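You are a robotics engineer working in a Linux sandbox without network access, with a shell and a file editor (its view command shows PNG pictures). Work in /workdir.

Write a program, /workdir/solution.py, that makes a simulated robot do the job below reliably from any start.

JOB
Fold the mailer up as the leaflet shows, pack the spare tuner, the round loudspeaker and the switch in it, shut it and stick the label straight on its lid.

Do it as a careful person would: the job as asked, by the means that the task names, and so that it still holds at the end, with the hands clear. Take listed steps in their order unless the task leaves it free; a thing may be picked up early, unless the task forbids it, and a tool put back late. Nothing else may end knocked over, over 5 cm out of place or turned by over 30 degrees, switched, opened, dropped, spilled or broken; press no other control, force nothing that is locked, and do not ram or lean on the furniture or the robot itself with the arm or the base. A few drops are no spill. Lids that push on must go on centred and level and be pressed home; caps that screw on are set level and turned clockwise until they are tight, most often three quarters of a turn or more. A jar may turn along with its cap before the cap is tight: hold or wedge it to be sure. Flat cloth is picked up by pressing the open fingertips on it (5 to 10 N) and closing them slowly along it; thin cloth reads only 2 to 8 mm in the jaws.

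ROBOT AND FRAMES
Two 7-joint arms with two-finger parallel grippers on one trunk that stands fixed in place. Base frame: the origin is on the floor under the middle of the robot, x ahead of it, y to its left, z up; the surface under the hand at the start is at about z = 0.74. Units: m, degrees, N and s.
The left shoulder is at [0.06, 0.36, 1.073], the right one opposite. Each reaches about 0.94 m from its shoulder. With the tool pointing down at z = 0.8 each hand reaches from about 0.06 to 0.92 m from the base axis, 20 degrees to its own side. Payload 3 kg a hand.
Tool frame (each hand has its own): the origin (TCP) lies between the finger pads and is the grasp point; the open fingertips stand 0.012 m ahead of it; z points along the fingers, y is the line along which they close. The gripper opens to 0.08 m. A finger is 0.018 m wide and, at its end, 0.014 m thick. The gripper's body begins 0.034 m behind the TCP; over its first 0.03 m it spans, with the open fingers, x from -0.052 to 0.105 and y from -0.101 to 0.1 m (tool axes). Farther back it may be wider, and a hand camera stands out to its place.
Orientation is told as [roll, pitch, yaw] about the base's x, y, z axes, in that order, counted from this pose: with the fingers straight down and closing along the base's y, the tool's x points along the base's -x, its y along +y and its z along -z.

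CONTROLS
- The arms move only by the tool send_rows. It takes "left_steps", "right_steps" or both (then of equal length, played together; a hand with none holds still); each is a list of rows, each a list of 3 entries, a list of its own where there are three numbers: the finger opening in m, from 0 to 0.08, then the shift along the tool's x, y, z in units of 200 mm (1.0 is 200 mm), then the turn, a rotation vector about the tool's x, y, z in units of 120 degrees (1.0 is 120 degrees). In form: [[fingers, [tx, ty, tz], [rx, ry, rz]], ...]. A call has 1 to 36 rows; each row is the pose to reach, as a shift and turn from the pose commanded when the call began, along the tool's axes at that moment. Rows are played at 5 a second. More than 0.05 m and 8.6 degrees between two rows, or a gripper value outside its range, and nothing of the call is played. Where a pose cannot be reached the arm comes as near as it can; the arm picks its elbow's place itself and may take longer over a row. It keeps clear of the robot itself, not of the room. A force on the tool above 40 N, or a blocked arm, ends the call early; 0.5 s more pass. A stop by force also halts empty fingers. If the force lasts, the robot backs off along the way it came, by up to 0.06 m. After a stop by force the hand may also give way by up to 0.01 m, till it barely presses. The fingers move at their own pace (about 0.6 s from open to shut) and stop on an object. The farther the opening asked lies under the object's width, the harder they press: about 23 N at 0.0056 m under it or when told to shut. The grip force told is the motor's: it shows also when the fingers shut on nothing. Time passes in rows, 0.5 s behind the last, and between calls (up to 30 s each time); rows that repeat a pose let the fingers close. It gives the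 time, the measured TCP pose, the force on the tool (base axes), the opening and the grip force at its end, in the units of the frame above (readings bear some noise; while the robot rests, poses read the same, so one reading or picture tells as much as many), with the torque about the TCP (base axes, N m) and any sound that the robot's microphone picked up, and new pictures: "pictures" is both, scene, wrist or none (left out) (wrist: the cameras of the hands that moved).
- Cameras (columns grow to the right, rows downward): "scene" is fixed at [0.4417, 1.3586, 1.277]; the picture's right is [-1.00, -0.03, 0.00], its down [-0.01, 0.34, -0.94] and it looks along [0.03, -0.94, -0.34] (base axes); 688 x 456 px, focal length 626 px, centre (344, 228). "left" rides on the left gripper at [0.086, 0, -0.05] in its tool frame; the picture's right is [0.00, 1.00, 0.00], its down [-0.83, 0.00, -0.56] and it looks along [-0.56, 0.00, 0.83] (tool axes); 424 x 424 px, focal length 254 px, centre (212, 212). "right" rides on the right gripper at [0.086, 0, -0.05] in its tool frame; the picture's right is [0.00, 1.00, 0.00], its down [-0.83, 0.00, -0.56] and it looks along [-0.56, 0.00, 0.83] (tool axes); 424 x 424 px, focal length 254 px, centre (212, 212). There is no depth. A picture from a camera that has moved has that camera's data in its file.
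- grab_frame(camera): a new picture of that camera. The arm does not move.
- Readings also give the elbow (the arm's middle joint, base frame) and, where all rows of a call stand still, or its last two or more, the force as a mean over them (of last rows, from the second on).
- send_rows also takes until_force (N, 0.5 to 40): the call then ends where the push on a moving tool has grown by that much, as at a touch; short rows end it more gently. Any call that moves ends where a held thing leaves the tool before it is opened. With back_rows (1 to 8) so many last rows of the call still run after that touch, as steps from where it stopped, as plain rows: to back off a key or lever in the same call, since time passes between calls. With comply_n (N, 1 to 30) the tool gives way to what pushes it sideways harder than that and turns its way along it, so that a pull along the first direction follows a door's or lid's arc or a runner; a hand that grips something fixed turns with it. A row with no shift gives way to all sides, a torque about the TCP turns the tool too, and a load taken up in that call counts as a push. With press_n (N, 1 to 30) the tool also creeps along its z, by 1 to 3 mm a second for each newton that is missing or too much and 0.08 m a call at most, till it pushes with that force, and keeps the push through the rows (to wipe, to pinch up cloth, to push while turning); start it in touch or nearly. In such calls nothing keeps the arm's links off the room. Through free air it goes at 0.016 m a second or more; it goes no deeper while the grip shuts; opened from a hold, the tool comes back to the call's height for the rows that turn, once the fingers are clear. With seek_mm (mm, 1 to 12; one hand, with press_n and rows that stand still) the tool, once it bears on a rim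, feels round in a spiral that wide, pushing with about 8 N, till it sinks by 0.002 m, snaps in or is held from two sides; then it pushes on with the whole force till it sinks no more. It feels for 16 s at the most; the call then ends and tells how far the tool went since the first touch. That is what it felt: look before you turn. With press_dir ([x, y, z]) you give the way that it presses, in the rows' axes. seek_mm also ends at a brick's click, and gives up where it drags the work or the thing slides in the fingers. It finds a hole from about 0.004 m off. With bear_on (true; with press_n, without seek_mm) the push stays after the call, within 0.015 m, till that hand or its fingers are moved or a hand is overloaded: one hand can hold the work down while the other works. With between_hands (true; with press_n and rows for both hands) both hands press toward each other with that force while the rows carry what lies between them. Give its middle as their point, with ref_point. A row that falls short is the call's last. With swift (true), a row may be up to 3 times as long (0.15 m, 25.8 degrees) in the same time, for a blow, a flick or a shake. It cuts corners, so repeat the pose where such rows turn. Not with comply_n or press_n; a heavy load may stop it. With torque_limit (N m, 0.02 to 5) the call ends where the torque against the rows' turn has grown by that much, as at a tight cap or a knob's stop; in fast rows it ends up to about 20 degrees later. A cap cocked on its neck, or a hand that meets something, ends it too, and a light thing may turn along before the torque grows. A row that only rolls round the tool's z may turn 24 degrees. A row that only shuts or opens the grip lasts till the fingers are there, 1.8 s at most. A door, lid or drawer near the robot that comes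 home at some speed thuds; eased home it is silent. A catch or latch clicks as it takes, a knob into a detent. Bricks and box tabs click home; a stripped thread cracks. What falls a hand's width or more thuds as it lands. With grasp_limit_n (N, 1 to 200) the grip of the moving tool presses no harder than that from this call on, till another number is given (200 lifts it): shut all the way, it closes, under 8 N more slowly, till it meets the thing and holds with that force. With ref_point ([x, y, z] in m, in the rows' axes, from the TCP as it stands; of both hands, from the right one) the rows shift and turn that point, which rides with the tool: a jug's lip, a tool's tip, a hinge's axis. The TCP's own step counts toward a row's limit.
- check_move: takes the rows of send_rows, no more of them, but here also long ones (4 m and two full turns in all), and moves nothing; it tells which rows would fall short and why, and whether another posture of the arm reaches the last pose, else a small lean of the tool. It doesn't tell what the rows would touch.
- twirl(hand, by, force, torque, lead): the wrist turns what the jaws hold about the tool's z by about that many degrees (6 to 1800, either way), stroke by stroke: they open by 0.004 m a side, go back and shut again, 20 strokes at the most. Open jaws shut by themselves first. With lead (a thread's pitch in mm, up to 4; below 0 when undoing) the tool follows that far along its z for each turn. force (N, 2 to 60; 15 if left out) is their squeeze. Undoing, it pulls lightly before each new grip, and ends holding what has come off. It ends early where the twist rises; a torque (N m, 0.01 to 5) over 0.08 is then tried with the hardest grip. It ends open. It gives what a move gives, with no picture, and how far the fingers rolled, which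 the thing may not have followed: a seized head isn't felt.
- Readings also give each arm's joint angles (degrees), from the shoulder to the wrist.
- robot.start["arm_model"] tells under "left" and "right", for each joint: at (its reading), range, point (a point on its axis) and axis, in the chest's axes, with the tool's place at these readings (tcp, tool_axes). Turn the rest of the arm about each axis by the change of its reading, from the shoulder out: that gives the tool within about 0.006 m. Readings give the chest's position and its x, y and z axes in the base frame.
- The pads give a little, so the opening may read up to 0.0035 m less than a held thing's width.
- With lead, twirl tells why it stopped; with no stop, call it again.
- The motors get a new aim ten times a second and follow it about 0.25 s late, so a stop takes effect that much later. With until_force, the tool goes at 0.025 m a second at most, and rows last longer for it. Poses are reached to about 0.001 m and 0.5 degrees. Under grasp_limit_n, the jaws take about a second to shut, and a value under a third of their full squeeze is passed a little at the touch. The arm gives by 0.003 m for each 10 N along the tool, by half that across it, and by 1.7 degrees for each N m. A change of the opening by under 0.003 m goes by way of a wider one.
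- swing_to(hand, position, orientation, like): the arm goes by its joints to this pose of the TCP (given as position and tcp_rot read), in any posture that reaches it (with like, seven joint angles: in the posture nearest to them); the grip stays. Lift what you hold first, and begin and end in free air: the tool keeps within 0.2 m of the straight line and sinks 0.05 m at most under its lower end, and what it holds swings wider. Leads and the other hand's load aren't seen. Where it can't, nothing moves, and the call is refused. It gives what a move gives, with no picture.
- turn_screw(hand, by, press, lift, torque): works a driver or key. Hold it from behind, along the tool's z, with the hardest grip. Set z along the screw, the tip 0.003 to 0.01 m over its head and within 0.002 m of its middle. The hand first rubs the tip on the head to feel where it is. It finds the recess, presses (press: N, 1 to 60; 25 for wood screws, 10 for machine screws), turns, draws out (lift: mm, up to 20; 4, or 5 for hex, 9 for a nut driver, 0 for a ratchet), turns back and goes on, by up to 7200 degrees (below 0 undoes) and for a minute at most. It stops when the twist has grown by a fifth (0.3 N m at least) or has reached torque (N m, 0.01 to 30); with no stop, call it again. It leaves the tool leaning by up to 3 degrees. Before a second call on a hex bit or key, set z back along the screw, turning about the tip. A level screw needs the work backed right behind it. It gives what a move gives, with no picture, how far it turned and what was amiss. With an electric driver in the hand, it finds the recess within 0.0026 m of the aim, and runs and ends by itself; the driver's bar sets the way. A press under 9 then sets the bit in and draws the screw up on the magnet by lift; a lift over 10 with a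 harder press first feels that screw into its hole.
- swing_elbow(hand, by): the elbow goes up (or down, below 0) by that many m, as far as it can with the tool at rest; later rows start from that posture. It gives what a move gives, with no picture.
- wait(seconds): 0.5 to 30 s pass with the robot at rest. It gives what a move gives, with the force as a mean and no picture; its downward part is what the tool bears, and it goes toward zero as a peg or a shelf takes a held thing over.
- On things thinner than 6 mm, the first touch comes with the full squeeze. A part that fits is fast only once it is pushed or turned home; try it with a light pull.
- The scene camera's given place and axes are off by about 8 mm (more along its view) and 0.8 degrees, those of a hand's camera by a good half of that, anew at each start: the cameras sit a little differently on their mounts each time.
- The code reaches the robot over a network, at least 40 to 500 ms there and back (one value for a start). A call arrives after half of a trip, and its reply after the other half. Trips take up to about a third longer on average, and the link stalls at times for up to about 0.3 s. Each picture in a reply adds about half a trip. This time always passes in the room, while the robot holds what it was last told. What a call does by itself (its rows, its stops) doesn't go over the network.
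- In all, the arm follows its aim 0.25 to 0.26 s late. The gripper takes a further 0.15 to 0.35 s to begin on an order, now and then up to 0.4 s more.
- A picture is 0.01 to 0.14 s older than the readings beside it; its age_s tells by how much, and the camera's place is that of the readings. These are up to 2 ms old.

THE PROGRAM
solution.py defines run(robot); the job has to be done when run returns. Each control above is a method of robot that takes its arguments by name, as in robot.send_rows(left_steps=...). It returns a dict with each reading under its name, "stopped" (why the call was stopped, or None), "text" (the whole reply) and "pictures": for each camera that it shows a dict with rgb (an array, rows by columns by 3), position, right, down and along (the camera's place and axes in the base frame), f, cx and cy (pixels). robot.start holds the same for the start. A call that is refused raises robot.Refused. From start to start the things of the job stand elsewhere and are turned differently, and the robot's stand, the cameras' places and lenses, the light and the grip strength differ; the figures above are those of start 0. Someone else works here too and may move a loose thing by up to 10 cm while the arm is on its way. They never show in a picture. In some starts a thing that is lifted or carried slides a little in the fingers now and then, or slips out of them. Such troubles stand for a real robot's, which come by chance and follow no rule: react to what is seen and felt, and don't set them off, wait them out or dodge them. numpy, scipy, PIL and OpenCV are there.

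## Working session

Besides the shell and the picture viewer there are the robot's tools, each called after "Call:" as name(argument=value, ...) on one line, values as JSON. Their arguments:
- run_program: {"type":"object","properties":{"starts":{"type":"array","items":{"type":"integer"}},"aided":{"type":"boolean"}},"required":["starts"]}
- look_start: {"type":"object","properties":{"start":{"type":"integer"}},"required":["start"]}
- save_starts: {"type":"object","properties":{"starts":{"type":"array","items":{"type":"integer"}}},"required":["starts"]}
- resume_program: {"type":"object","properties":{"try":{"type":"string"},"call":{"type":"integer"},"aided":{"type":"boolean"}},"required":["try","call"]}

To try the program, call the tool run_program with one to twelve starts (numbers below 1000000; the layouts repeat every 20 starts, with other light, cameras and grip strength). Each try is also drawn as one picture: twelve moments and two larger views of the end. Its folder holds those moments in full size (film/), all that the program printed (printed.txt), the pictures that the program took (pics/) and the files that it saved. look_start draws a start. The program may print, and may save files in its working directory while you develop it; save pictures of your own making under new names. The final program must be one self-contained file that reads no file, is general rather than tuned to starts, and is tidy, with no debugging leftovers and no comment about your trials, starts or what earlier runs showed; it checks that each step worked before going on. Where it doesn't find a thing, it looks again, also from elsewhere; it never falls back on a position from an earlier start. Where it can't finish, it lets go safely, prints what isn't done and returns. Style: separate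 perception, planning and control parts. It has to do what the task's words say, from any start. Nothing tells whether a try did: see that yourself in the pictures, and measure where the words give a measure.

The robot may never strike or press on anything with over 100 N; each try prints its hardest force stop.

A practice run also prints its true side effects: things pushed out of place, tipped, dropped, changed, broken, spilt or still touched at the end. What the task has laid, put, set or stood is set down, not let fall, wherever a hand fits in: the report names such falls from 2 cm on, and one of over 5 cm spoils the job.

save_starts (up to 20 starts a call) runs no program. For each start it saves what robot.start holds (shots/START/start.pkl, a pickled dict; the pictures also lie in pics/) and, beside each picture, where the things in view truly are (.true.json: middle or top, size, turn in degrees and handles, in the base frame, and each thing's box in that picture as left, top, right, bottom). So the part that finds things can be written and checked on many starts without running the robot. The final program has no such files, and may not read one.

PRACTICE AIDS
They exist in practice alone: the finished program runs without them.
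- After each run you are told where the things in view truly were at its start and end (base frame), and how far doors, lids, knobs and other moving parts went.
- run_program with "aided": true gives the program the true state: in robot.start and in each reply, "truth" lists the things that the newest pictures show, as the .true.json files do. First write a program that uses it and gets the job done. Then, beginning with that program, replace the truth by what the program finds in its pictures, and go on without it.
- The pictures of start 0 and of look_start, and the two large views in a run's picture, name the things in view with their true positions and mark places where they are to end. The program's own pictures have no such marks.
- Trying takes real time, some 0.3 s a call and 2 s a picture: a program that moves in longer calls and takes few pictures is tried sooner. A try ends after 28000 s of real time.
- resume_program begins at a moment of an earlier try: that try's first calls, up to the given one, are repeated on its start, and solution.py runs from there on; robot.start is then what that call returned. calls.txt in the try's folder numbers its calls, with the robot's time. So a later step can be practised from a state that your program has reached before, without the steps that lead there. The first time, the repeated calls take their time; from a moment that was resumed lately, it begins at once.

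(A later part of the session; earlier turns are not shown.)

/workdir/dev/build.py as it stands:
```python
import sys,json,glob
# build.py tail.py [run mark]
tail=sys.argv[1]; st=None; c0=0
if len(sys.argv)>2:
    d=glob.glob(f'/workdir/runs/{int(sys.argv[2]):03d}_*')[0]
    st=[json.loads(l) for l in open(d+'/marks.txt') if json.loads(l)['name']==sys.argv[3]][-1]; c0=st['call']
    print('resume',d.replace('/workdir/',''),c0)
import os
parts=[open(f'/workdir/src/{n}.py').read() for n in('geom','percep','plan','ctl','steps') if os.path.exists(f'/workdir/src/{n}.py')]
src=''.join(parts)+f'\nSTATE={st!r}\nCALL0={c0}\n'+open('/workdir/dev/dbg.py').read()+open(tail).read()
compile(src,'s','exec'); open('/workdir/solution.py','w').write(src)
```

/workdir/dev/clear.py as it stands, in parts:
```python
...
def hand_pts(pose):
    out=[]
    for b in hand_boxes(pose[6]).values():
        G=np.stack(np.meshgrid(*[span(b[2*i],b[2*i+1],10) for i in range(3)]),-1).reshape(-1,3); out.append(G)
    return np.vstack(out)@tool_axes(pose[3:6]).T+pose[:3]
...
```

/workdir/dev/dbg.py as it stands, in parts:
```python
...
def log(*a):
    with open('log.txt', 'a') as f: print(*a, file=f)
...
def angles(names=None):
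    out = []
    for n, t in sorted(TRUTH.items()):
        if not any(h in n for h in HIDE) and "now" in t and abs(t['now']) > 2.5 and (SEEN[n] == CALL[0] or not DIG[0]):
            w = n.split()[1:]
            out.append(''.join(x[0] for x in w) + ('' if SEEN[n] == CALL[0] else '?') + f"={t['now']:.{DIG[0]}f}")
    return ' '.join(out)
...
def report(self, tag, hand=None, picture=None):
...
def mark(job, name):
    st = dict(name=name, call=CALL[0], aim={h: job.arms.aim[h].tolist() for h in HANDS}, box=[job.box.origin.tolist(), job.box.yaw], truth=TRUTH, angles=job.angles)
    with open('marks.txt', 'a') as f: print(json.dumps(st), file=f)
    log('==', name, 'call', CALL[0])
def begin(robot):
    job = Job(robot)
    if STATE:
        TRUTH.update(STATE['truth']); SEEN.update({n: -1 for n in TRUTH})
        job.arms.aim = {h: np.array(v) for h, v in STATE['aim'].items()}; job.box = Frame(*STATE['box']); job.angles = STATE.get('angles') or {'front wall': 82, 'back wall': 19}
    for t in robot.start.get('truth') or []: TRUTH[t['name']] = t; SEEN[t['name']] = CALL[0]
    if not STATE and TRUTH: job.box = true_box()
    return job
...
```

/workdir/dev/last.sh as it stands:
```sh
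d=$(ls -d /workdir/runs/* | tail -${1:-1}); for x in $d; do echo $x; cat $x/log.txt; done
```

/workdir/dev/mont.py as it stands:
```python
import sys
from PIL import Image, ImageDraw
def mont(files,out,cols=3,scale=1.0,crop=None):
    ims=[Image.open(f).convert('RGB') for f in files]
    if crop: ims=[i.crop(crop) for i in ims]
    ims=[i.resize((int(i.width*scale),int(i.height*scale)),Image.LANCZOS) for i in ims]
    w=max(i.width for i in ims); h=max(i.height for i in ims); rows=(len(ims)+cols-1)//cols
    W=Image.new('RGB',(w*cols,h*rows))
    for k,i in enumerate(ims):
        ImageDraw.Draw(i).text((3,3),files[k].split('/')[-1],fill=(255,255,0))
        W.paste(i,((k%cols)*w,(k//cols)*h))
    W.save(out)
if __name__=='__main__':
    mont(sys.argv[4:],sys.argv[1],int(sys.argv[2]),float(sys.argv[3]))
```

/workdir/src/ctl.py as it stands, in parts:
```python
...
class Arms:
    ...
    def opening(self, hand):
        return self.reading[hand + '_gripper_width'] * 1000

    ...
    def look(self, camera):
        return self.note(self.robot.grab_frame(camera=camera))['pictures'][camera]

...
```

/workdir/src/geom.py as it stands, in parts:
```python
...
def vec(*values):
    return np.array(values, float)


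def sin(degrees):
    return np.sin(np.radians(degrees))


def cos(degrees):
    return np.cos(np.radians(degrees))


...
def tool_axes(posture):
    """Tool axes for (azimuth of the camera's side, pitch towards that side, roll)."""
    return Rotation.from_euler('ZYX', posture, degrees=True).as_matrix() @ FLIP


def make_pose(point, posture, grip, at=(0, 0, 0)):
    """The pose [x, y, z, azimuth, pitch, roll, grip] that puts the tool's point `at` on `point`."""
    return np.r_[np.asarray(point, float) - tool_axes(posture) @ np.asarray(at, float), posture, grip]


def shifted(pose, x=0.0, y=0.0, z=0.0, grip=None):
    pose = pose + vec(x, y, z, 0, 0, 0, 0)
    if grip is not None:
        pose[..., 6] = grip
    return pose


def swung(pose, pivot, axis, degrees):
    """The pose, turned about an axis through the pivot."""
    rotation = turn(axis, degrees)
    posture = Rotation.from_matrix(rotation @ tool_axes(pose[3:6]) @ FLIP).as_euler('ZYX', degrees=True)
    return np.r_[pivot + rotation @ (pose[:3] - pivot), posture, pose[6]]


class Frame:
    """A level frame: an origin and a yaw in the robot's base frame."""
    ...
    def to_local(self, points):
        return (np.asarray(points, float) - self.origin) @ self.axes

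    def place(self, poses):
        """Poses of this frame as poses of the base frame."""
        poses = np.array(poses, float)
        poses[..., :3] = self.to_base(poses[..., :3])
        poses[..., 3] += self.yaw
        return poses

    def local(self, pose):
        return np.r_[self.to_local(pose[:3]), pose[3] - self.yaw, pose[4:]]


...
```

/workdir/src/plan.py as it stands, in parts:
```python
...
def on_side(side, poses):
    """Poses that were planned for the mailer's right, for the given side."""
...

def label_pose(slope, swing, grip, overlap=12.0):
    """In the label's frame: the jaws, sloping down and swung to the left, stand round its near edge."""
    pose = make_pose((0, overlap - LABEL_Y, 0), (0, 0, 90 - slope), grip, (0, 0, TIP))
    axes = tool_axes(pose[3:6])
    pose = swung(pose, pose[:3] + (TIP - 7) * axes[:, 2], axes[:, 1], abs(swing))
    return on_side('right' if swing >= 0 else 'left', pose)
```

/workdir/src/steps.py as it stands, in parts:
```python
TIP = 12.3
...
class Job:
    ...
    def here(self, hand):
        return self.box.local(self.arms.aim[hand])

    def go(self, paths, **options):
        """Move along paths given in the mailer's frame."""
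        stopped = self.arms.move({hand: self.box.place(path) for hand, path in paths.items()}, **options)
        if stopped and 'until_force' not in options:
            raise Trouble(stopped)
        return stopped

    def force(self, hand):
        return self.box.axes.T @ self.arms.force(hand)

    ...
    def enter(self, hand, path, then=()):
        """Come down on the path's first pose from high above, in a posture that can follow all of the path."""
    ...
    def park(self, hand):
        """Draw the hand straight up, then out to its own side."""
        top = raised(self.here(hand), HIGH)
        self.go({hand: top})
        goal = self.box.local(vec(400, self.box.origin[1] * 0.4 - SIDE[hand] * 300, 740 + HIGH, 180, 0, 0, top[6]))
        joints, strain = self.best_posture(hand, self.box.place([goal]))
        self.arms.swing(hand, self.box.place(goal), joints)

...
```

View /workdir/view/m.png

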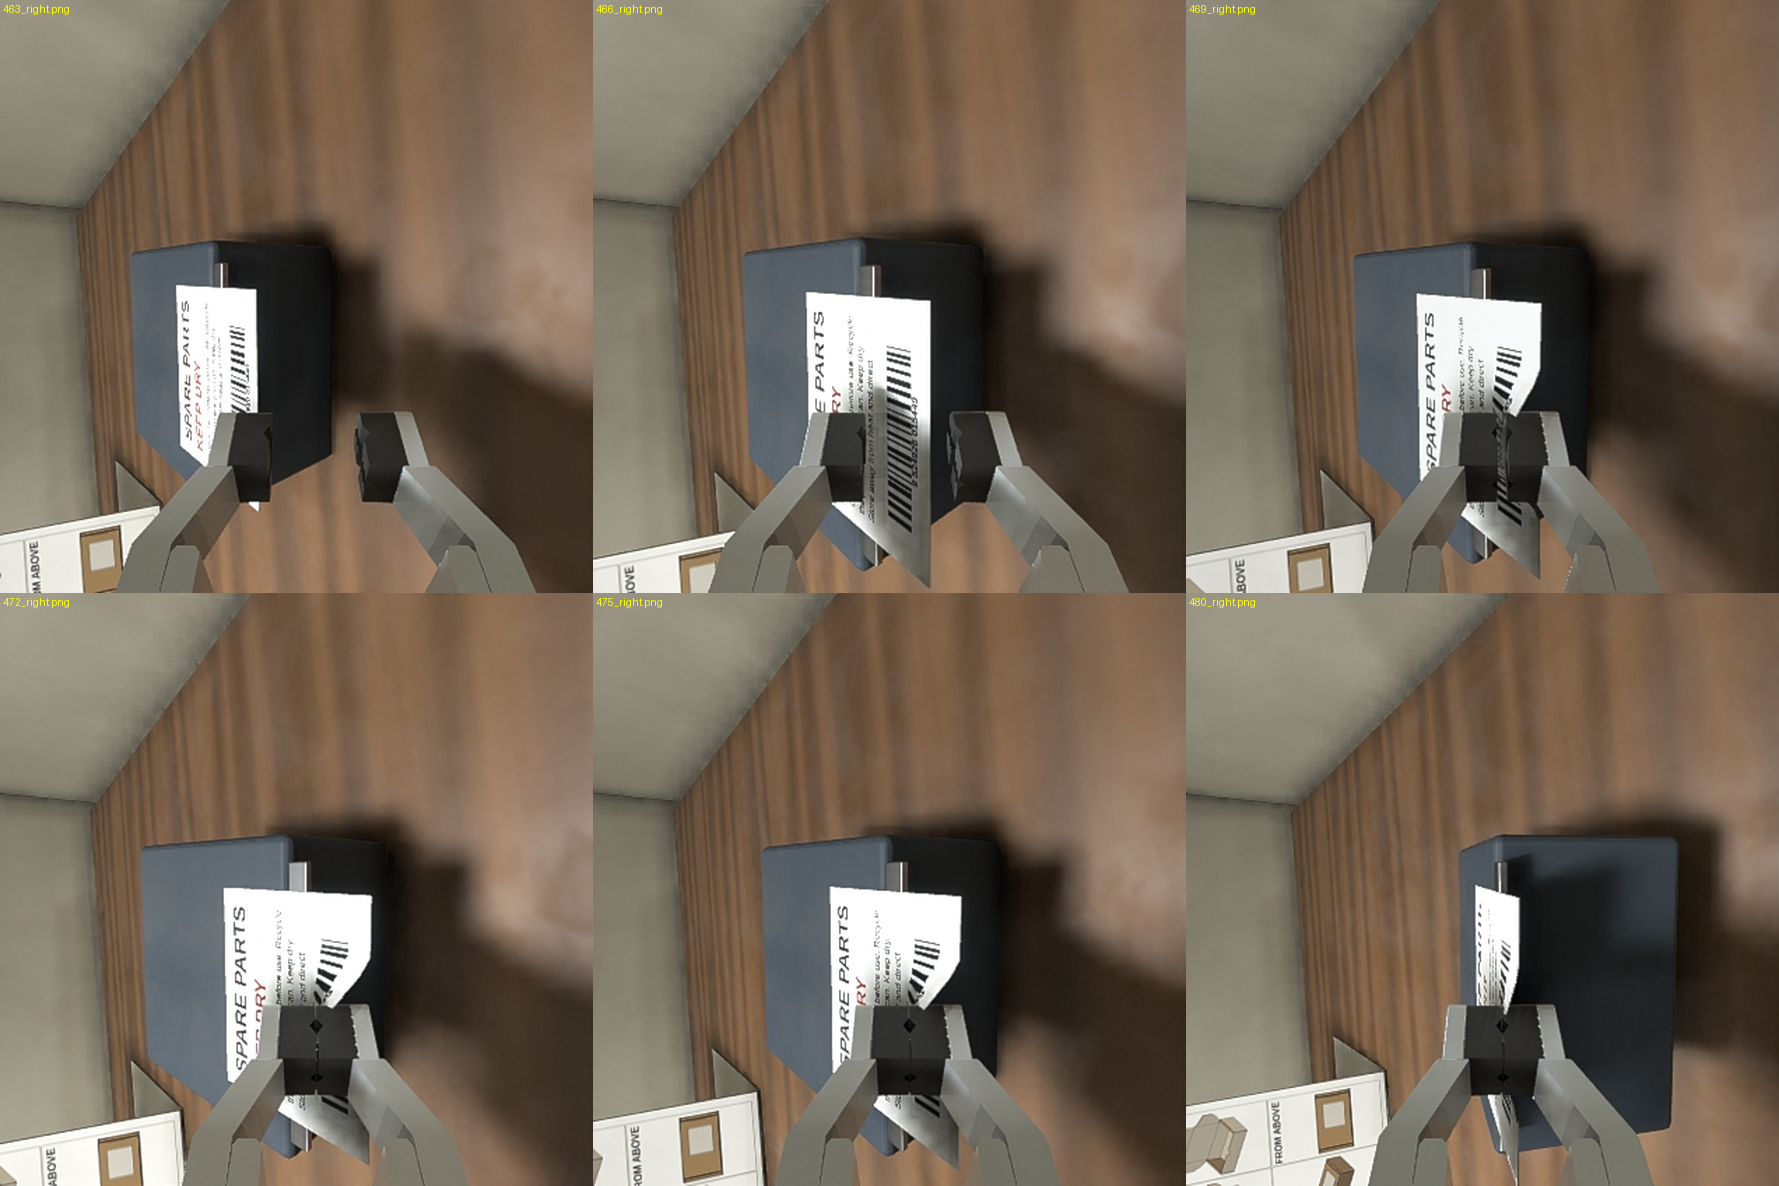

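View /workdir/view/m2.png

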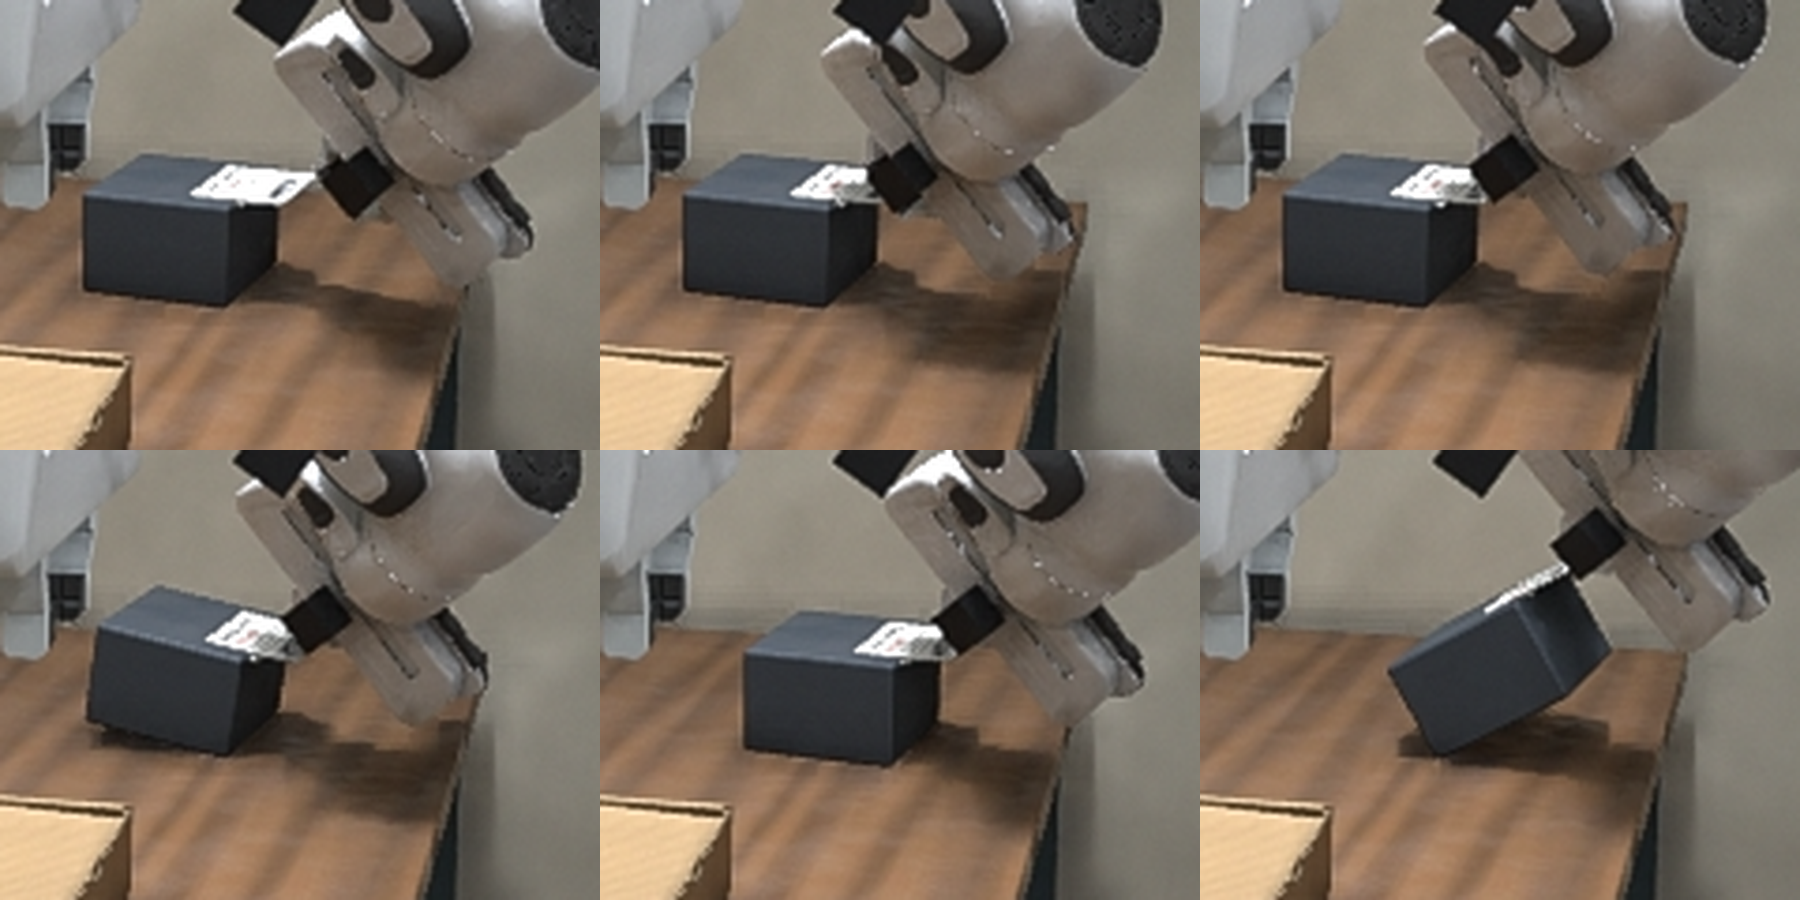

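```bash
cd /workdir; python - <<'E'
s=open('src/plan.py').read()
a=s.index("def label_pose")
s=s[:a]+'''def label_pose(slope, swing, grip, front=-10.0):
    """In the label's frame: the jaws, sloping down and swung to the left, hold its near strip bent up at `front`."""
    pose = make_pose((0, front, 0), (0, 0, 90 - slope), grip, (0, 0, TIP + 9 + front + 10))
    axes = tool_axes(pose[3:6])
    pose = swung(pose, pose[:3] + (TIP - 7) * axes[:, 2], axes[:, 1], abs(swing))
    return on_side('right' if swing >= 0 else 'left', pose)
'''
open('src/plan.py','w').write(s)
E
cat > dev/t2.py <<'E'
def run(robot):
    job = begin(robot); A = job.arms
    job.angles.update({'lid': 90, 'tuck flap': 90, 'back wall': 90})
    try:
        t = TRUTH['label']; L = Frame(vec(*t['centre']) * 1000, t['yaw'])
        loc = lambda p: job.box.local(L.place(p))
        def rep(tag, pics='right'):
            for p in pics.split(): A.look(p)
            t = TRUTH['label']; log(CALL[0], tag, L.local(A.pose('right'))[:3], 'F', L.axes.T @ A.force('right'), 'M', 1000 * L.axes.T @ A.reading['right_moment'], 'g%.1f' % A.opening('right'), 'label', L.to_local(vec(*t['centre']) * 1000), t['yaw'], t.get('tilt'), t['foot_top_z'])
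        p = label_pose(40, 30, 36)
        job.go({'right': [shifted(job.here('right'), grip=36), loc(p)]}, speed=30, rest=1)
        rep('round')
        job.go({'right': loc(shifted(p, grip=0))}, rest=4)
        rep('shut', 'right scene')
        mark(job, 'shut')
        for slope, front in ((55, -10), (70, -10), (80, -10), (80, -6), (80, -2), (80, 3), (80, 10), (80, 20), (80, 33), (80, 45)):
            job.go({'right': loc(label_pose(slope, 30, 0, front))}, speed=15, spin=15, rest=2)
            rep((slope, front), 'right scene' if front in (10, 45) else 'right')
            if np.linalg.norm(A.force('right')) > 16: break
        mark(job, 'end')
    except Trouble as e:
        log('TROUBLE', e); job.report('trouble', 'left right', 'scene left right')
E
cat > dev/lv.sh <<'E'
cd /workdir; P=$(ls -d runs/* | tail -1)/pics; python dev/mont.py view/m.png 4 1.0 $(ls $P/*${2:-right}.png | tail -${1:-12})
E
python dev/build.py dev/t2.py 44 round
```

```text
resume runs/044_start16 407
```

Call:
resume_program(try="runs/044_start16", call=407, aided=true)

```text
start 16: the program ran to its end; ended at 932 s after 28 calls; force stops 0; side effects: pc label is still touched; picture: runs/045_start16/film.png
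truly, at the start (base frame, m): mailer middle [0.436, -0.097, 0.741], turned -15.0 degrees; spare tuner middle [0.423, 0.311, 0.753], turned -158.0 degrees; mailer inside top [0.437, -0.093, 0.743], turned -15.0 degrees; round loudspeaker middle [0.495, 0.346, 0.757], turned 112.0 degrees; switch middle [0.569, 0.377, 0.755], turned 112.0 degrees; label middle [0.436, -0.42, 0.815], turned -99.0 degrees; mailer right outer wall middle [0.553, -0.127, 0.741], turned to -0.0 degrees (shut 90.0, open 0.0); mailer right wall top middle [0.583, -0.135, 0.741], turned to 0.0 degrees (shut 90.0, open 0.0); mailer right front ear middle [0.525, -0.203, 0.741], turned to -0.0 degrees (shut 90.0, open 0.0); mailer right inner wall middle [0.612, -0.143, 0.741], turned to 0.0 degrees (shut 90.0, open 0.0); mailer right back ear middle [0.566, -0.048, 0.741], turned to 0.0 degrees (shut 90.0, open 0.0); mailer front wall middle [0.415, -0.175, 0.741], turned to 0.0 degrees (shut 90.0, open 0.0); mailer back wall middle [0.456, -0.018, 0.741], turned to -0.0 degrees (shut 90.0, open 0.0); order board middle [0.495, 0.346, 0.743], turned 112.0 degrees; mailer right lid wing middle [0.575, 0.033, 0.741], turned to 0.0 degrees (shut 90.0, open 0.0); mailer tuck flap middle [0.496, 0.132, 0.741], turned to -0.0 degrees (shut 90.0, open 0.0)
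truly, at the end (base frame, m): label middle [0.474, -0.426, 0.859], turned -98.0 degrees; label feeder middle [0.505, -0.431, 0.798], turned -98.0 degrees; order board middle [0.495, 0.346, 0.743], turned 112.0 degrees; mailer left wall top middle [0.507, 0.086, 0.797], turned to 89.4 degrees (shut 90.0, open 0.0); mailer right wall top middle [0.509, -0.095, 0.797], turned to 85.6 degrees (shut 90.0, open 0.0); mailer left outer wall middle [0.507, 0.089, 0.769], turned to 89.5 degrees (shut 90.0, open 0.0); mailer right inner wall middle [0.509, -0.091, 0.77], turned to 93.7 degrees (shut 90.0, open 0.0); mailer left lid wing middle [0.508, 0.075, 0.774], turned to 95.6 degrees (shut 90.0, open 0.0); mailer lid middle [0.508, -0.005, 0.794], turned to 91.3 degrees (shut 90.0, open 0.0); mailer front wall middle [0.453, -0.005, 0.769], turned to 87.6 degrees (shut 90.0, open 0.0)
truly, parts that move: mailer right outer wall turns from 90 (shut) to 0 (open) degrees: -0 at the start, -0 to 89.5 on the way, 89.5 at the end; mailer right wall top turns from 90 (shut) to 0 (open) degrees: 0 at the start, 0 to 85.6 on the way, 85.6 at the end; mailer right front ear turns from 90 (shut) to 0 (open) degrees: -0 at the start, -0 to -0 on the way, -0 at the end; mailer right inner wall turns from 90 (shut) to 0 (open) degrees: 0 at the start, 0 to 93.7 on the way, 93.7 at the end; mailer right back ear turns from 90 (shut) to 0 (open) degrees: 0 at the start, 0 to 0 on the way, 0 at the end; mailer front wall turns from 90 (shut) to 0 (open) degrees: 0 at the start, 0 to 87.6 on the way, 87.6 at the end; mailer back wall turns from 90 (shut) to 0 (open) degrees: -0 at the start, -0 to 91.3 on the way, 91.3 at the end; mailer right lid wing turns from 90 (shut) to 0 (open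) degrees: 0 at the start, 0 to 0 on the way, 0 at the end
```

```bash
cd /workdir; sh dev/last.sh; sh dev/lv.sh
```

```text
/workdir/runs/045_start16
409 round [ -3.3 -25.4  12.1] F [-0.5  0.1 -1.5] M [-31.2   5.2 -40. ] g36.6 label [0. 0. 0.] -99.0 0 [0.815, 0.816]
412 shut [ -3.1 -28.9  15.2] F [-0.4 -8.4 11.7] M [130.5  71.3 190. ] g0.4 label [0. 0. 7.] -99.0 0 [0.815, 0.83]
== shut call 412
414 (55, -10) [ -3.  -24.2  19.4] F [-1.9 -7.7 11.6] M [  -3.  -172.6  -60. ] g0.4 label [0. 0. 9.] -99.0 0 [0.815, 0.834]
416 (70, -10) [ -2.7 -18.8  22.3] F [-1.9 -5.1  9.5] M [-45.9 225.6 160. ] g0.4 label [ 0.  0. 11.] -99.0 0 [0.815, 0.836]
418 (80, -10) [ -3.  -14.7  23.2] F [-1.1 -4.4 12. ] M [ -46.2 -219.9   90. ] g0.4 label [ 0.  0. 11.] -99.0 0 [0.815, 0.837]
420 (80, -6) [ -3.2 -14.2  23.4] F [ -0.8 -11.2   0.6] M [-255.1 -242.9   90. ] g0.4 label [ 0.  0. 11.] -99.0 0 [0.815, 0.838]
422 (80, -2) [ -3.2 -11.3  27.4] F [ -0.6 -13.2  -0.9] M [-315.7  203.1  160. ] g0.4 label [-0.5  3.  15. ] -99.0 2 [0.818, 0.842]
424 (80, 3) [-3.1 -6.8 33.2] F [ -2.1 -12.4  -0.6] M [-265.1  -52.1  130. ] g0.4 label [-0.3  8.1 20. ] -99.0 5 [0.821, 0.848]
427 (80, 10) [-3.8  0.1 39.4] F [ -0.4 -10.7  -0.8] M [-211.7  250.    30. ] g0.4 label [-1.4 15.  25. ] -99.0 8 [0.825, 0.854]
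429 (80, 20) [-3.4  8.5 48.7] F [-4.5 -6.1 -3.7] M [-118.5  -18.8   10. ] g0.4 label [-0.6 23.2 32. ] -99.0 13 [0.831, 0.863]
431 (80, 33) [-2.9 21.2 60.3] F [ -2.1   0.7 -10.4] M [-44.8 154.9 170. ] g0.4 label [-0.5 35.4 41. ] -99.0 20 [0.837, 0.875]
  # 432 right hand out of reach, approached as far as the arm can: row 3 (row 3: joint 5, 6 at its end (1 is at the shoulder); short by 0.004 m and 1.0 degrees)
TROUBLE right hand out of reach, approached as far as the arm can
[435] trouble l:[-302.8 -104.7  285. ] F[-0.6  0.2 -0.5] g40.5 r:[416.7 -45.  139.1] F[ -0.5   4.  -14.8] g0.4 | d(0.0,3.0,1.0) z-0 t0 bw?=91 fw=88 llw=96 l=91 rlw?=93 tf?=88
```

View /workdir/view/m.png

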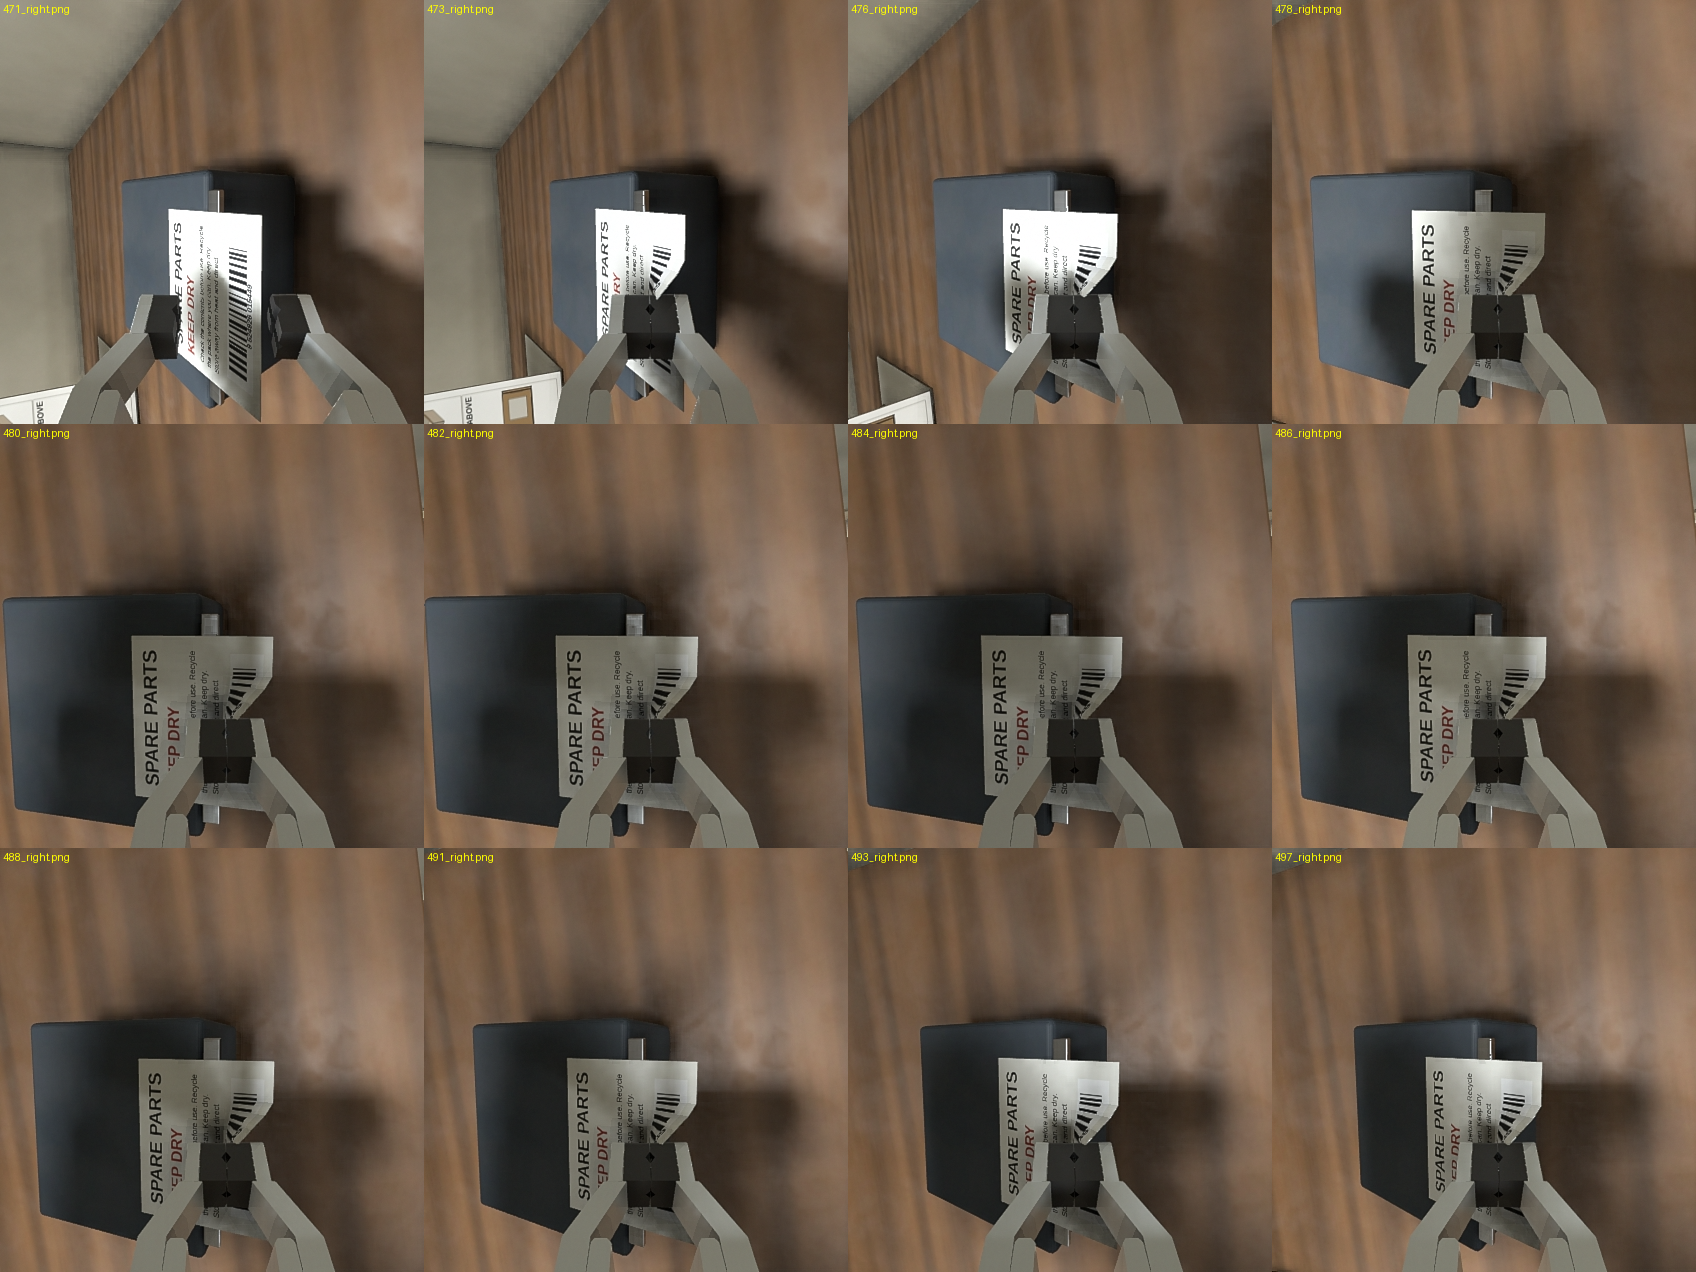

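```bash
cd /workdir; python - <<'E'
s=open('src/plan.py').read()
a=s.index("def label_pose")
s=s[:a]+'''def label_pose(slope, swing, grip, bend):
    """In the label's frame: the lower pad, sloping and swung to the left, meets the near edge, bent up by `bend`."""
    edge = vec(0, -11 - 22 * cos(bend), 22 * sin(bend))
    pose = make_pose(edge, (0, 0, 90 - slope), grip, (0, grip / 2, 0))
    axes = tool_axes(pose[3:6])
    pose = swung(pose, pose[:3] + (TIP - 7) * axes[:, 2], axes[:, 1], abs(swing))
    return on_side('right' if swing >= 0 else 'left', pose)
'''
open('src/plan.py','w').write(s)
E
cat > dev/t2.py <<'E'
def run(robot):
    job = begin(robot); A = job.arms
    job.angles.update({'lid': 90, 'tuck flap': 90, 'back wall': 90})
    try:
        t = TRUTH['label']; L = Frame(vec(*t['centre']) * 1000, t['yaw'])
        loc = lambda p: job.box.local(L.place(p))
        def rep(tag, pics='right'):
            for p in pics.split(): A.look(p)
            t = TRUTH['label']; log(CALL[0], tag, L.local(A.pose('right'))[:3], 'F', L.axes.T @ A.force('right'), 'g%.1f' % A.opening('right'), 'label', L.to_local(vec(*t['centre']) * 1000), t['yaw'], t.get('tilt'), t['foot_top_z'])
        P = lambda bend, g=16: label_pose(36, 32, g, bend)
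        job.go({'right': [shifted(job.here('right'), y=-14), loc(shifted(P(0), y=-16))]}, speed=30, rest=2)
        mark(job, 'before')
        job.go({'right': loc(shifted(P(0), y=-2))}, speed=10, rest=2); rep('near')
        for b in (0, 10, 20):
            job.go({'right': loc(shifted(P(b), y=-0.5 - b / 15))}, speed=6, rest=2); rep(b)
        p = shifted(P(20), y=-2)
        for g in (10, 5, 0):
            job.go({'right': loc(shifted(p, grip=g))}, rest=3); rep(('grip', g))
        mark(job, 'shut')
        for k in (2, 4, 7, 10, 15, 25, 40):
            job.go({'right': loc(shifted(p, y=-0.3 * k, z=k, grip=0))}, speed=10, rest=2)
            rep(k, 'right scene' if k in (10, 40) else 'right')
            if np.linalg.norm(A.force('right')) > 12: break
        mark(job, 'end')
    except Trouble as e:
        log('TROUBLE', e); job.report('trouble', 'left right', 'scene left right')
E
python dev/build.py dev/t2.py 44 round; python - <<'E'
import sys; sys.path.insert(0,'/tmp')
from w import *
p=label_pose(36,32,16,0); print(hand_pts(p)[:,2].min()+75)
E
```

```text
resume runs/044_start16 407
10.629418025694022
```

Call:
resume_program(try="runs/044_start16", call=407, aided=true)

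```text
start 16: the program ran to its end; ended at 926 s after 19 calls; force stops 0; side effects: pc label is still touched; picture: runs/046_start16/film.png
truly, at the start (base frame, m): mailer middle [0.436, -0.097, 0.741], turned -15.0 degrees; spare tuner middle [0.423, 0.311, 0.753], turned -158.0 degrees; mailer inside top [0.437, -0.093, 0.743], turned -15.0 degrees; round loudspeaker middle [0.495, 0.346, 0.757], turned 112.0 degrees; switch middle [0.569, 0.377, 0.755], turned 112.0 degrees; label middle [0.436, -0.42, 0.815], turned -99.0 degrees; mailer right outer wall middle [0.553, -0.127, 0.741], turned to -0.0 degrees (shut 90.0, open 0.0); mailer right wall top middle [0.583, -0.135, 0.741], turned to 0.0 degrees (shut 90.0, open 0.0); mailer right front ear middle [0.525, -0.203, 0.741], turned to -0.0 degrees (shut 90.0, open 0.0); mailer right inner wall middle [0.612, -0.143, 0.741], turned to 0.0 degrees (shut 90.0, open 0.0); mailer right back ear middle [0.566, -0.048, 0.741], turned to 0.0 degrees (shut 90.0, open 0.0); mailer front wall middle [0.415, -0.175, 0.741], turned to 0.0 degrees (shut 90.0, open 0.0); mailer back wall middle [0.456, -0.018, 0.741], turned to -0.0 degrees (shut 90.0, open 0.0); order board middle [0.495, 0.346, 0.743], turned 112.0 degrees; mailer right lid wing middle [0.575, 0.033, 0.741], turned to 0.0 degrees (shut 90.0, open 0.0); mailer tuck flap middle [0.496, 0.132, 0.741], turned to -0.0 degrees (shut 90.0, open 0.0)
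truly, at the end (base frame, m): label middle [0.437, -0.421, 0.824], turned -98.0 degrees; label feeder middle [0.485, -0.428, 0.779], turned -98.0 degrees; order board middle [0.495, 0.346, 0.743], turned 112.0 degrees; mailer left wall top middle [0.507, 0.086, 0.797], turned to 89.4 degrees (shut 90.0, open 0.0); mailer right wall top middle [0.509, -0.095, 0.797], turned to 85.6 degrees (shut 90.0, open 0.0); mailer right inner wall middle [0.509, -0.091, 0.77], turned to 93.7 degrees (shut 90.0, open 0.0); mailer left outer wall middle [0.507, 0.089, 0.769], turned to 89.5 degrees (shut 90.0, open 0.0); mailer left lid wing middle [0.508, 0.075, 0.774], turned to 95.6 degrees (shut 90.0, open 0.0); mailer lid middle [0.508, -0.005, 0.794], turned to 91.3 degrees (shut 90.0, open 0.0); mailer front wall middle [0.453, -0.005, 0.769], turned to 87.6 degrees (shut 90.0, open 0.0)
truly, parts that move: mailer right outer wall turns from 90 (shut) to 0 (open) degrees: -0 at the start, -0 to -0 on the way, -0 at the end; mailer right wall top turns from 90 (shut) to 0 (open) degrees: 0 at the start, 0 to 85.6 on the way, 85.6 at the end; mailer right front ear turns from 90 (shut) to 0 (open) degrees: -0 at the start, -0 to -0 on the way, -0 at the end; mailer right inner wall turns from 90 (shut) to 0 (open) degrees: 0 at the start, 0 to 93.7 on the way, 93.7 at the end; mailer right back ear turns from 90 (shut) to 0 (open) degrees: 0 at the start, 0 to 0 on the way, 0 at the end; mailer front wall turns from 90 (shut) to 0 (open) degrees: 0 at the start, 0 to 87.6 on the way, 87.6 at the end; mailer back wall turns from 90 (shut) to 0 (open) degrees: -0 at the start, -0 to -0 on the way, -0 at the end; mailer right lid wing turns from 90 (shut) to 0 (open) degrees: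 0 at the start, 0 to 0 on the way, 0 at the end
```

```bash
cd /workdir; sh dev/last.sh; sh dev/lv.sh
```

```text
/workdir/runs/046_start16
== before call 408
410 near [ -3.5 -29.1   5.5] F [-0.2 -0.1  0.5] g16.4 label [0. 0. 0.] -99.0 0 [0.815, 0.816]
412 0 [ -2.7 -28.8   5.6] F [-0.2 -0.3 -0.3] g16.4 label [0. 0. 0.] -99.0 0 [0.815, 0.816]
414 10 [ -3.7 -28.3   8.8] F [ 0.2 -0.  -0.4] g16.4 label [0. 0. 1.] -99.0 0 [0.815, 0.817]
416 20 [ -2.3 -27.6  13.9] F [ 0.3 -0.3  0.1] g16.4 label [0. 0. 4.] -99.0 0 [0.815, 0.822]
418 ('grip', 10) [ -3.1 -28.   13.9] F [ 0.1 -0.1  0.2] g10.6 label [0. 0. 5.] -99.0 0 [0.815, 0.825]
420 ('grip', 5) [ -3.  -28.   13.9] F [-0.1 -0.  -0.2] g4.4 label [0. 0. 6.] -99.0 0 [0.815, 0.828]
422 ('grip', 0) [ -3.  -28.3  13.4] F [-0. -1. -0.] g0.2 label [0. 0. 7.] -99.0 0 [0.815, 0.829]
== shut call 422
424 2 [ -2.6 -28.2  14.1] F [-0.8  2.6 -6.3] g0.2 label [0. 0. 8.] -99.0 0 [0.816, 0.829]
426 4 [ -1.9 -27.7  15.9] F [ -0.    5.1 -13.1] g0.2 label [0.8 1.1 9. ] -98.0 1 [0.817, 0.831]
== end call 426
```

View /workdir/view/m.png

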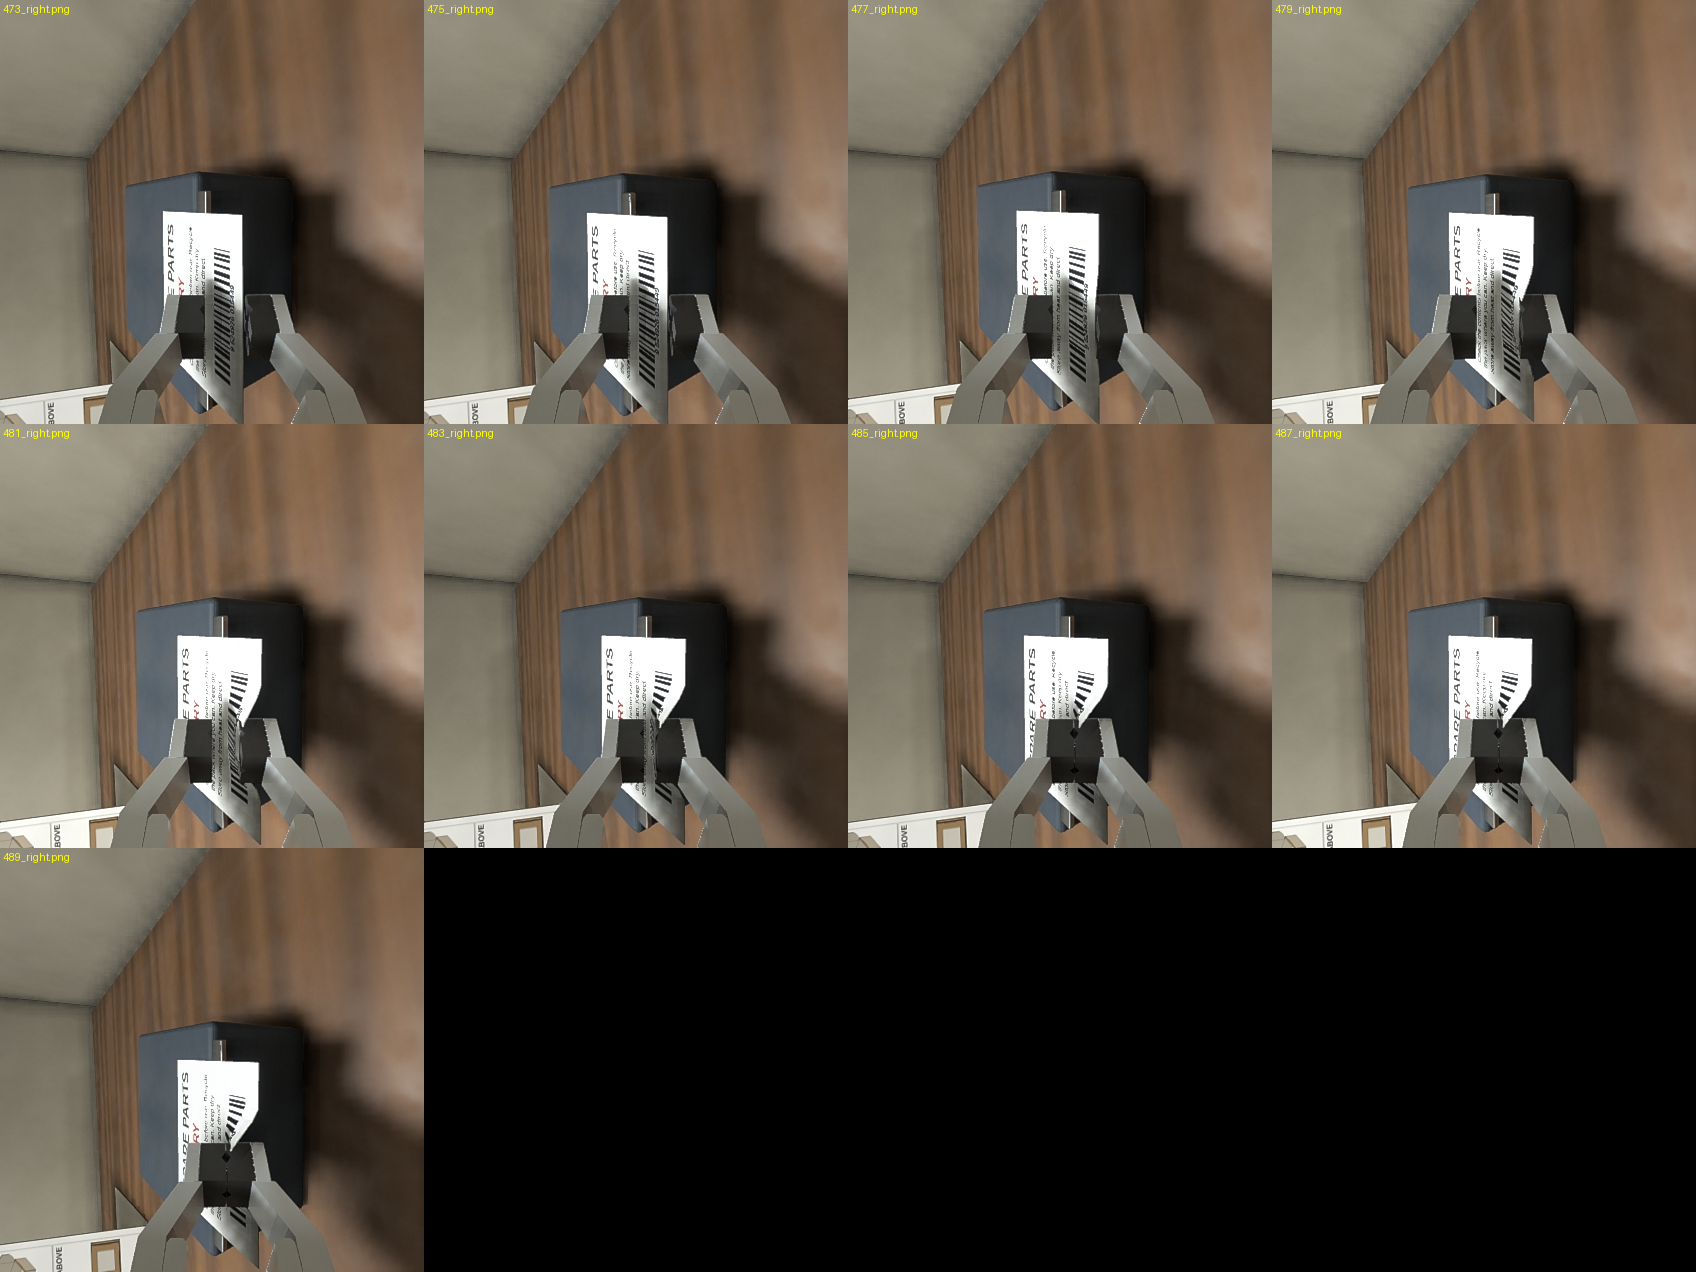

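```bash
cd /workdir; cat > dev/t2.py <<'E'
def run(robot):
    job = begin(robot); A = job.arms
    try:
        A.look('scene'); job.box = Frame((500, 0, 740), -90); job.park('left'); job.park('right'); A.look('right')
        t = TRUTH['label']; L = Frame(vec(*t['centre']) * 1000, t['yaw'])
        loc = lambda p: job.box.local(L.place(p))
        def rep(tag, pics='right'):
            for p in pics.split(): A.look(p)
            t = TRUTH['label']; log(CALL[0], tag, L.local(A.pose('right'))[:3], 'F', L.axes.T @ A.force('right'), 'M', 1000 * L.axes.T @ A.reading['right_moment'], 'g%.1f' % A.opening('right'), 'label', L.to_local(vec(*t['centre']) * 1000), t['yaw'], t.get('tilt'), t['foot_top_z'])
        P = lambda bend, g=16: shifted(label_pose(33, 0, g, bend), x=29)
        job.enter('right', [loc(shifted(P(0), y=-20)), loc(P(0)), loc(shifted(P(30), z=60))])
        mark(job, 'before')
        job.go({'right': [loc(shifted(P(b), y=-0.5 - b / 15)) for b in (0, 10, 18)]}, speed=8, rest=2); rep('lifted')
        p = shifted(P(18), y=-2)
        for g in (8, 0):
            job.go({'right': loc(shifted(p, grip=g))}, rest=3)
        rep('shut')
        mark(job, 'shut')
        p = shifted(p, grip=0)
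        for k in (1, 2, 3, 5, 8, 12, 18, 25, 40, 60):
            job.go({'right': loc(shifted(p, x=-0.2 * k, z=k))}, speed=10, rest=2)
            rep(k)
            if np.linalg.norm(A.force('right')) > 12: break
        mark(job, 'end')
    except Trouble as e:
        log('TROUBLE', e); job.report('trouble', 'left right', 'scene left right')
E
python dev/build.py dev/t2.py
```

```text
(no output)
```

Call:
run_program(starts=[1], aided=true)

```text
start 1: the program ran to its end; ended at 30 s after 22 calls; force stops 0; side effects: pc label is still touched; picture: runs/047_start1/film.png
truly, at the start (base frame, m): mailer middle [0.544, -0.058, 0.741], turned 39.0 degrees; spare tuner middle [0.648, 0.411, 0.753], turned 26.0 degrees; mailer inside top [0.542, -0.055, 0.743], turned 39.0 degrees; round loudspeaker middle [0.578, 0.372, 0.757], turned -64.0 degrees; switch middle [0.507, 0.337, 0.755], turned -64.0 degrees; label middle [0.497, -0.402, 0.815], turned -76.0 degrees; mailer front wall middle [0.595, -0.121, 0.741], turned to 0.0 degrees (shut 90.0, open 0.0); mailer left front ear middle [0.506, -0.191, 0.741], turned to -0.0 degrees (shut 90.0, open 0.0); mailer left outer wall middle [0.45, -0.134, 0.741], turned to -0.0 degrees (shut 90.0, open 0.0); mailer right front ear middle [0.682, -0.049, 0.741], turned to -0.0 degrees (shut 90.0, open 0.0); mailer left wall top middle [0.426, -0.153, 0.741], turned to 0.0 degrees (shut 90.0, open 0.0); mailer leaflet middle [0.833, -0.058, 0.873], turned -95.0 degrees; order board middle [0.578, 0.372, 0.743], turned -64.0 degrees; mailer left inner wall middle [0.402, -0.172, 0.741], turned to 0.0 degrees (shut 90.0, open 0.0); mailer right outer wall middle [0.639, 0.018, 0.741],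 turned to -0.0 degrees (shut 90.0, open 0.0); mailer back wall middle [0.493, 0.005, 0.741], turned to -0.0 degrees (shut 90.0, open 0.0)
truly, at the end (base frame, m): mailer middle [0.544, -0.058, 0.741], turned 39.0 degrees; spare tuner middle [0.648, 0.411, 0.753], turned 26.0 degrees; mailer inside top [0.542, -0.055, 0.743], turned 39.0 degrees; round loudspeaker middle [0.578, 0.372, 0.757], turned -64.0 degrees; switch middle [0.507, 0.337, 0.755], turned -64.0 degrees; label middle [0.499, -0.401, 0.824], turned -76.0 degrees; label feeder middle [0.546, -0.39, 0.779], turned -76.0 degrees; mailer left front ear middle [0.506, -0.191, 0.741], turned to -0.0 degrees (shut 90.0, open 0.0); mailer left inner wall middle [0.402, -0.172, 0.741], turned to 0.0 degrees (shut 90.0, open 0.0); mailer left wall top middle [0.426, -0.153, 0.741], turned to 0.0 degrees (shut 90.0, open 0.0); mailer left outer wall middle [0.45, -0.134, 0.741], turned to -0.0 degrees (shut 90.0, open 0.0); mailer tuck flap middle [0.396, 0.126, 0.741], turned to -0.0 degrees (shut 90.0, open 0.0); order board middle [0.578, 0.372, 0.743], turned -64.0 degrees; mailer front wall middle [0.595, -0.121, 0.741], turned to 0.0 degrees (shut 90.0, open 0.0); mailer right lid wing middle [0.523, 0.131, 0.741], turned to 0.0 degrees (shut 90.0, open 0.0); mailer lid middle [0.444, 0.067, 0.741], turned to -0.0 degrees (shut 90.0, open 0.0)
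truly, parts that move: mailer front wall turns from 90 (shut) to 0 (open) degrees: 0 at the start, 0 to 0 on the way, 0 at the end; mailer left front ear turns from 90 (shut) to 0 (open) degrees: -0 at the start, -0 to -0 on the way, -0 at the end; mailer left outer wall turns from 90 (shut) to 0 (open) degrees: -0 at the start, -0 to -0 on the way, -0 at the end; mailer right front ear turns from 90 (shut) to 0 (open) degrees: -0 at the start, -0 to -0 on the way, -0 at the end; mailer left wall top turns from 90 (shut) to 0 (open) degrees: 0 at the start, 0 to 0 on the way, 0 at the end; mailer left inner wall turns from 90 (shut) to 0 (open) degrees: 0 at the start, 0 to 0 on the way, 0 at the end; mailer right outer wall turns from 90 (shut) to 0 (open) degrees: -0 at the start, -0 to -0 on the way, -0 at the end; mailer back wall turns from 90 (shut) to 0 (open) degrees: -0 at the start, -0 to -0 on the way, -0 at the end
```

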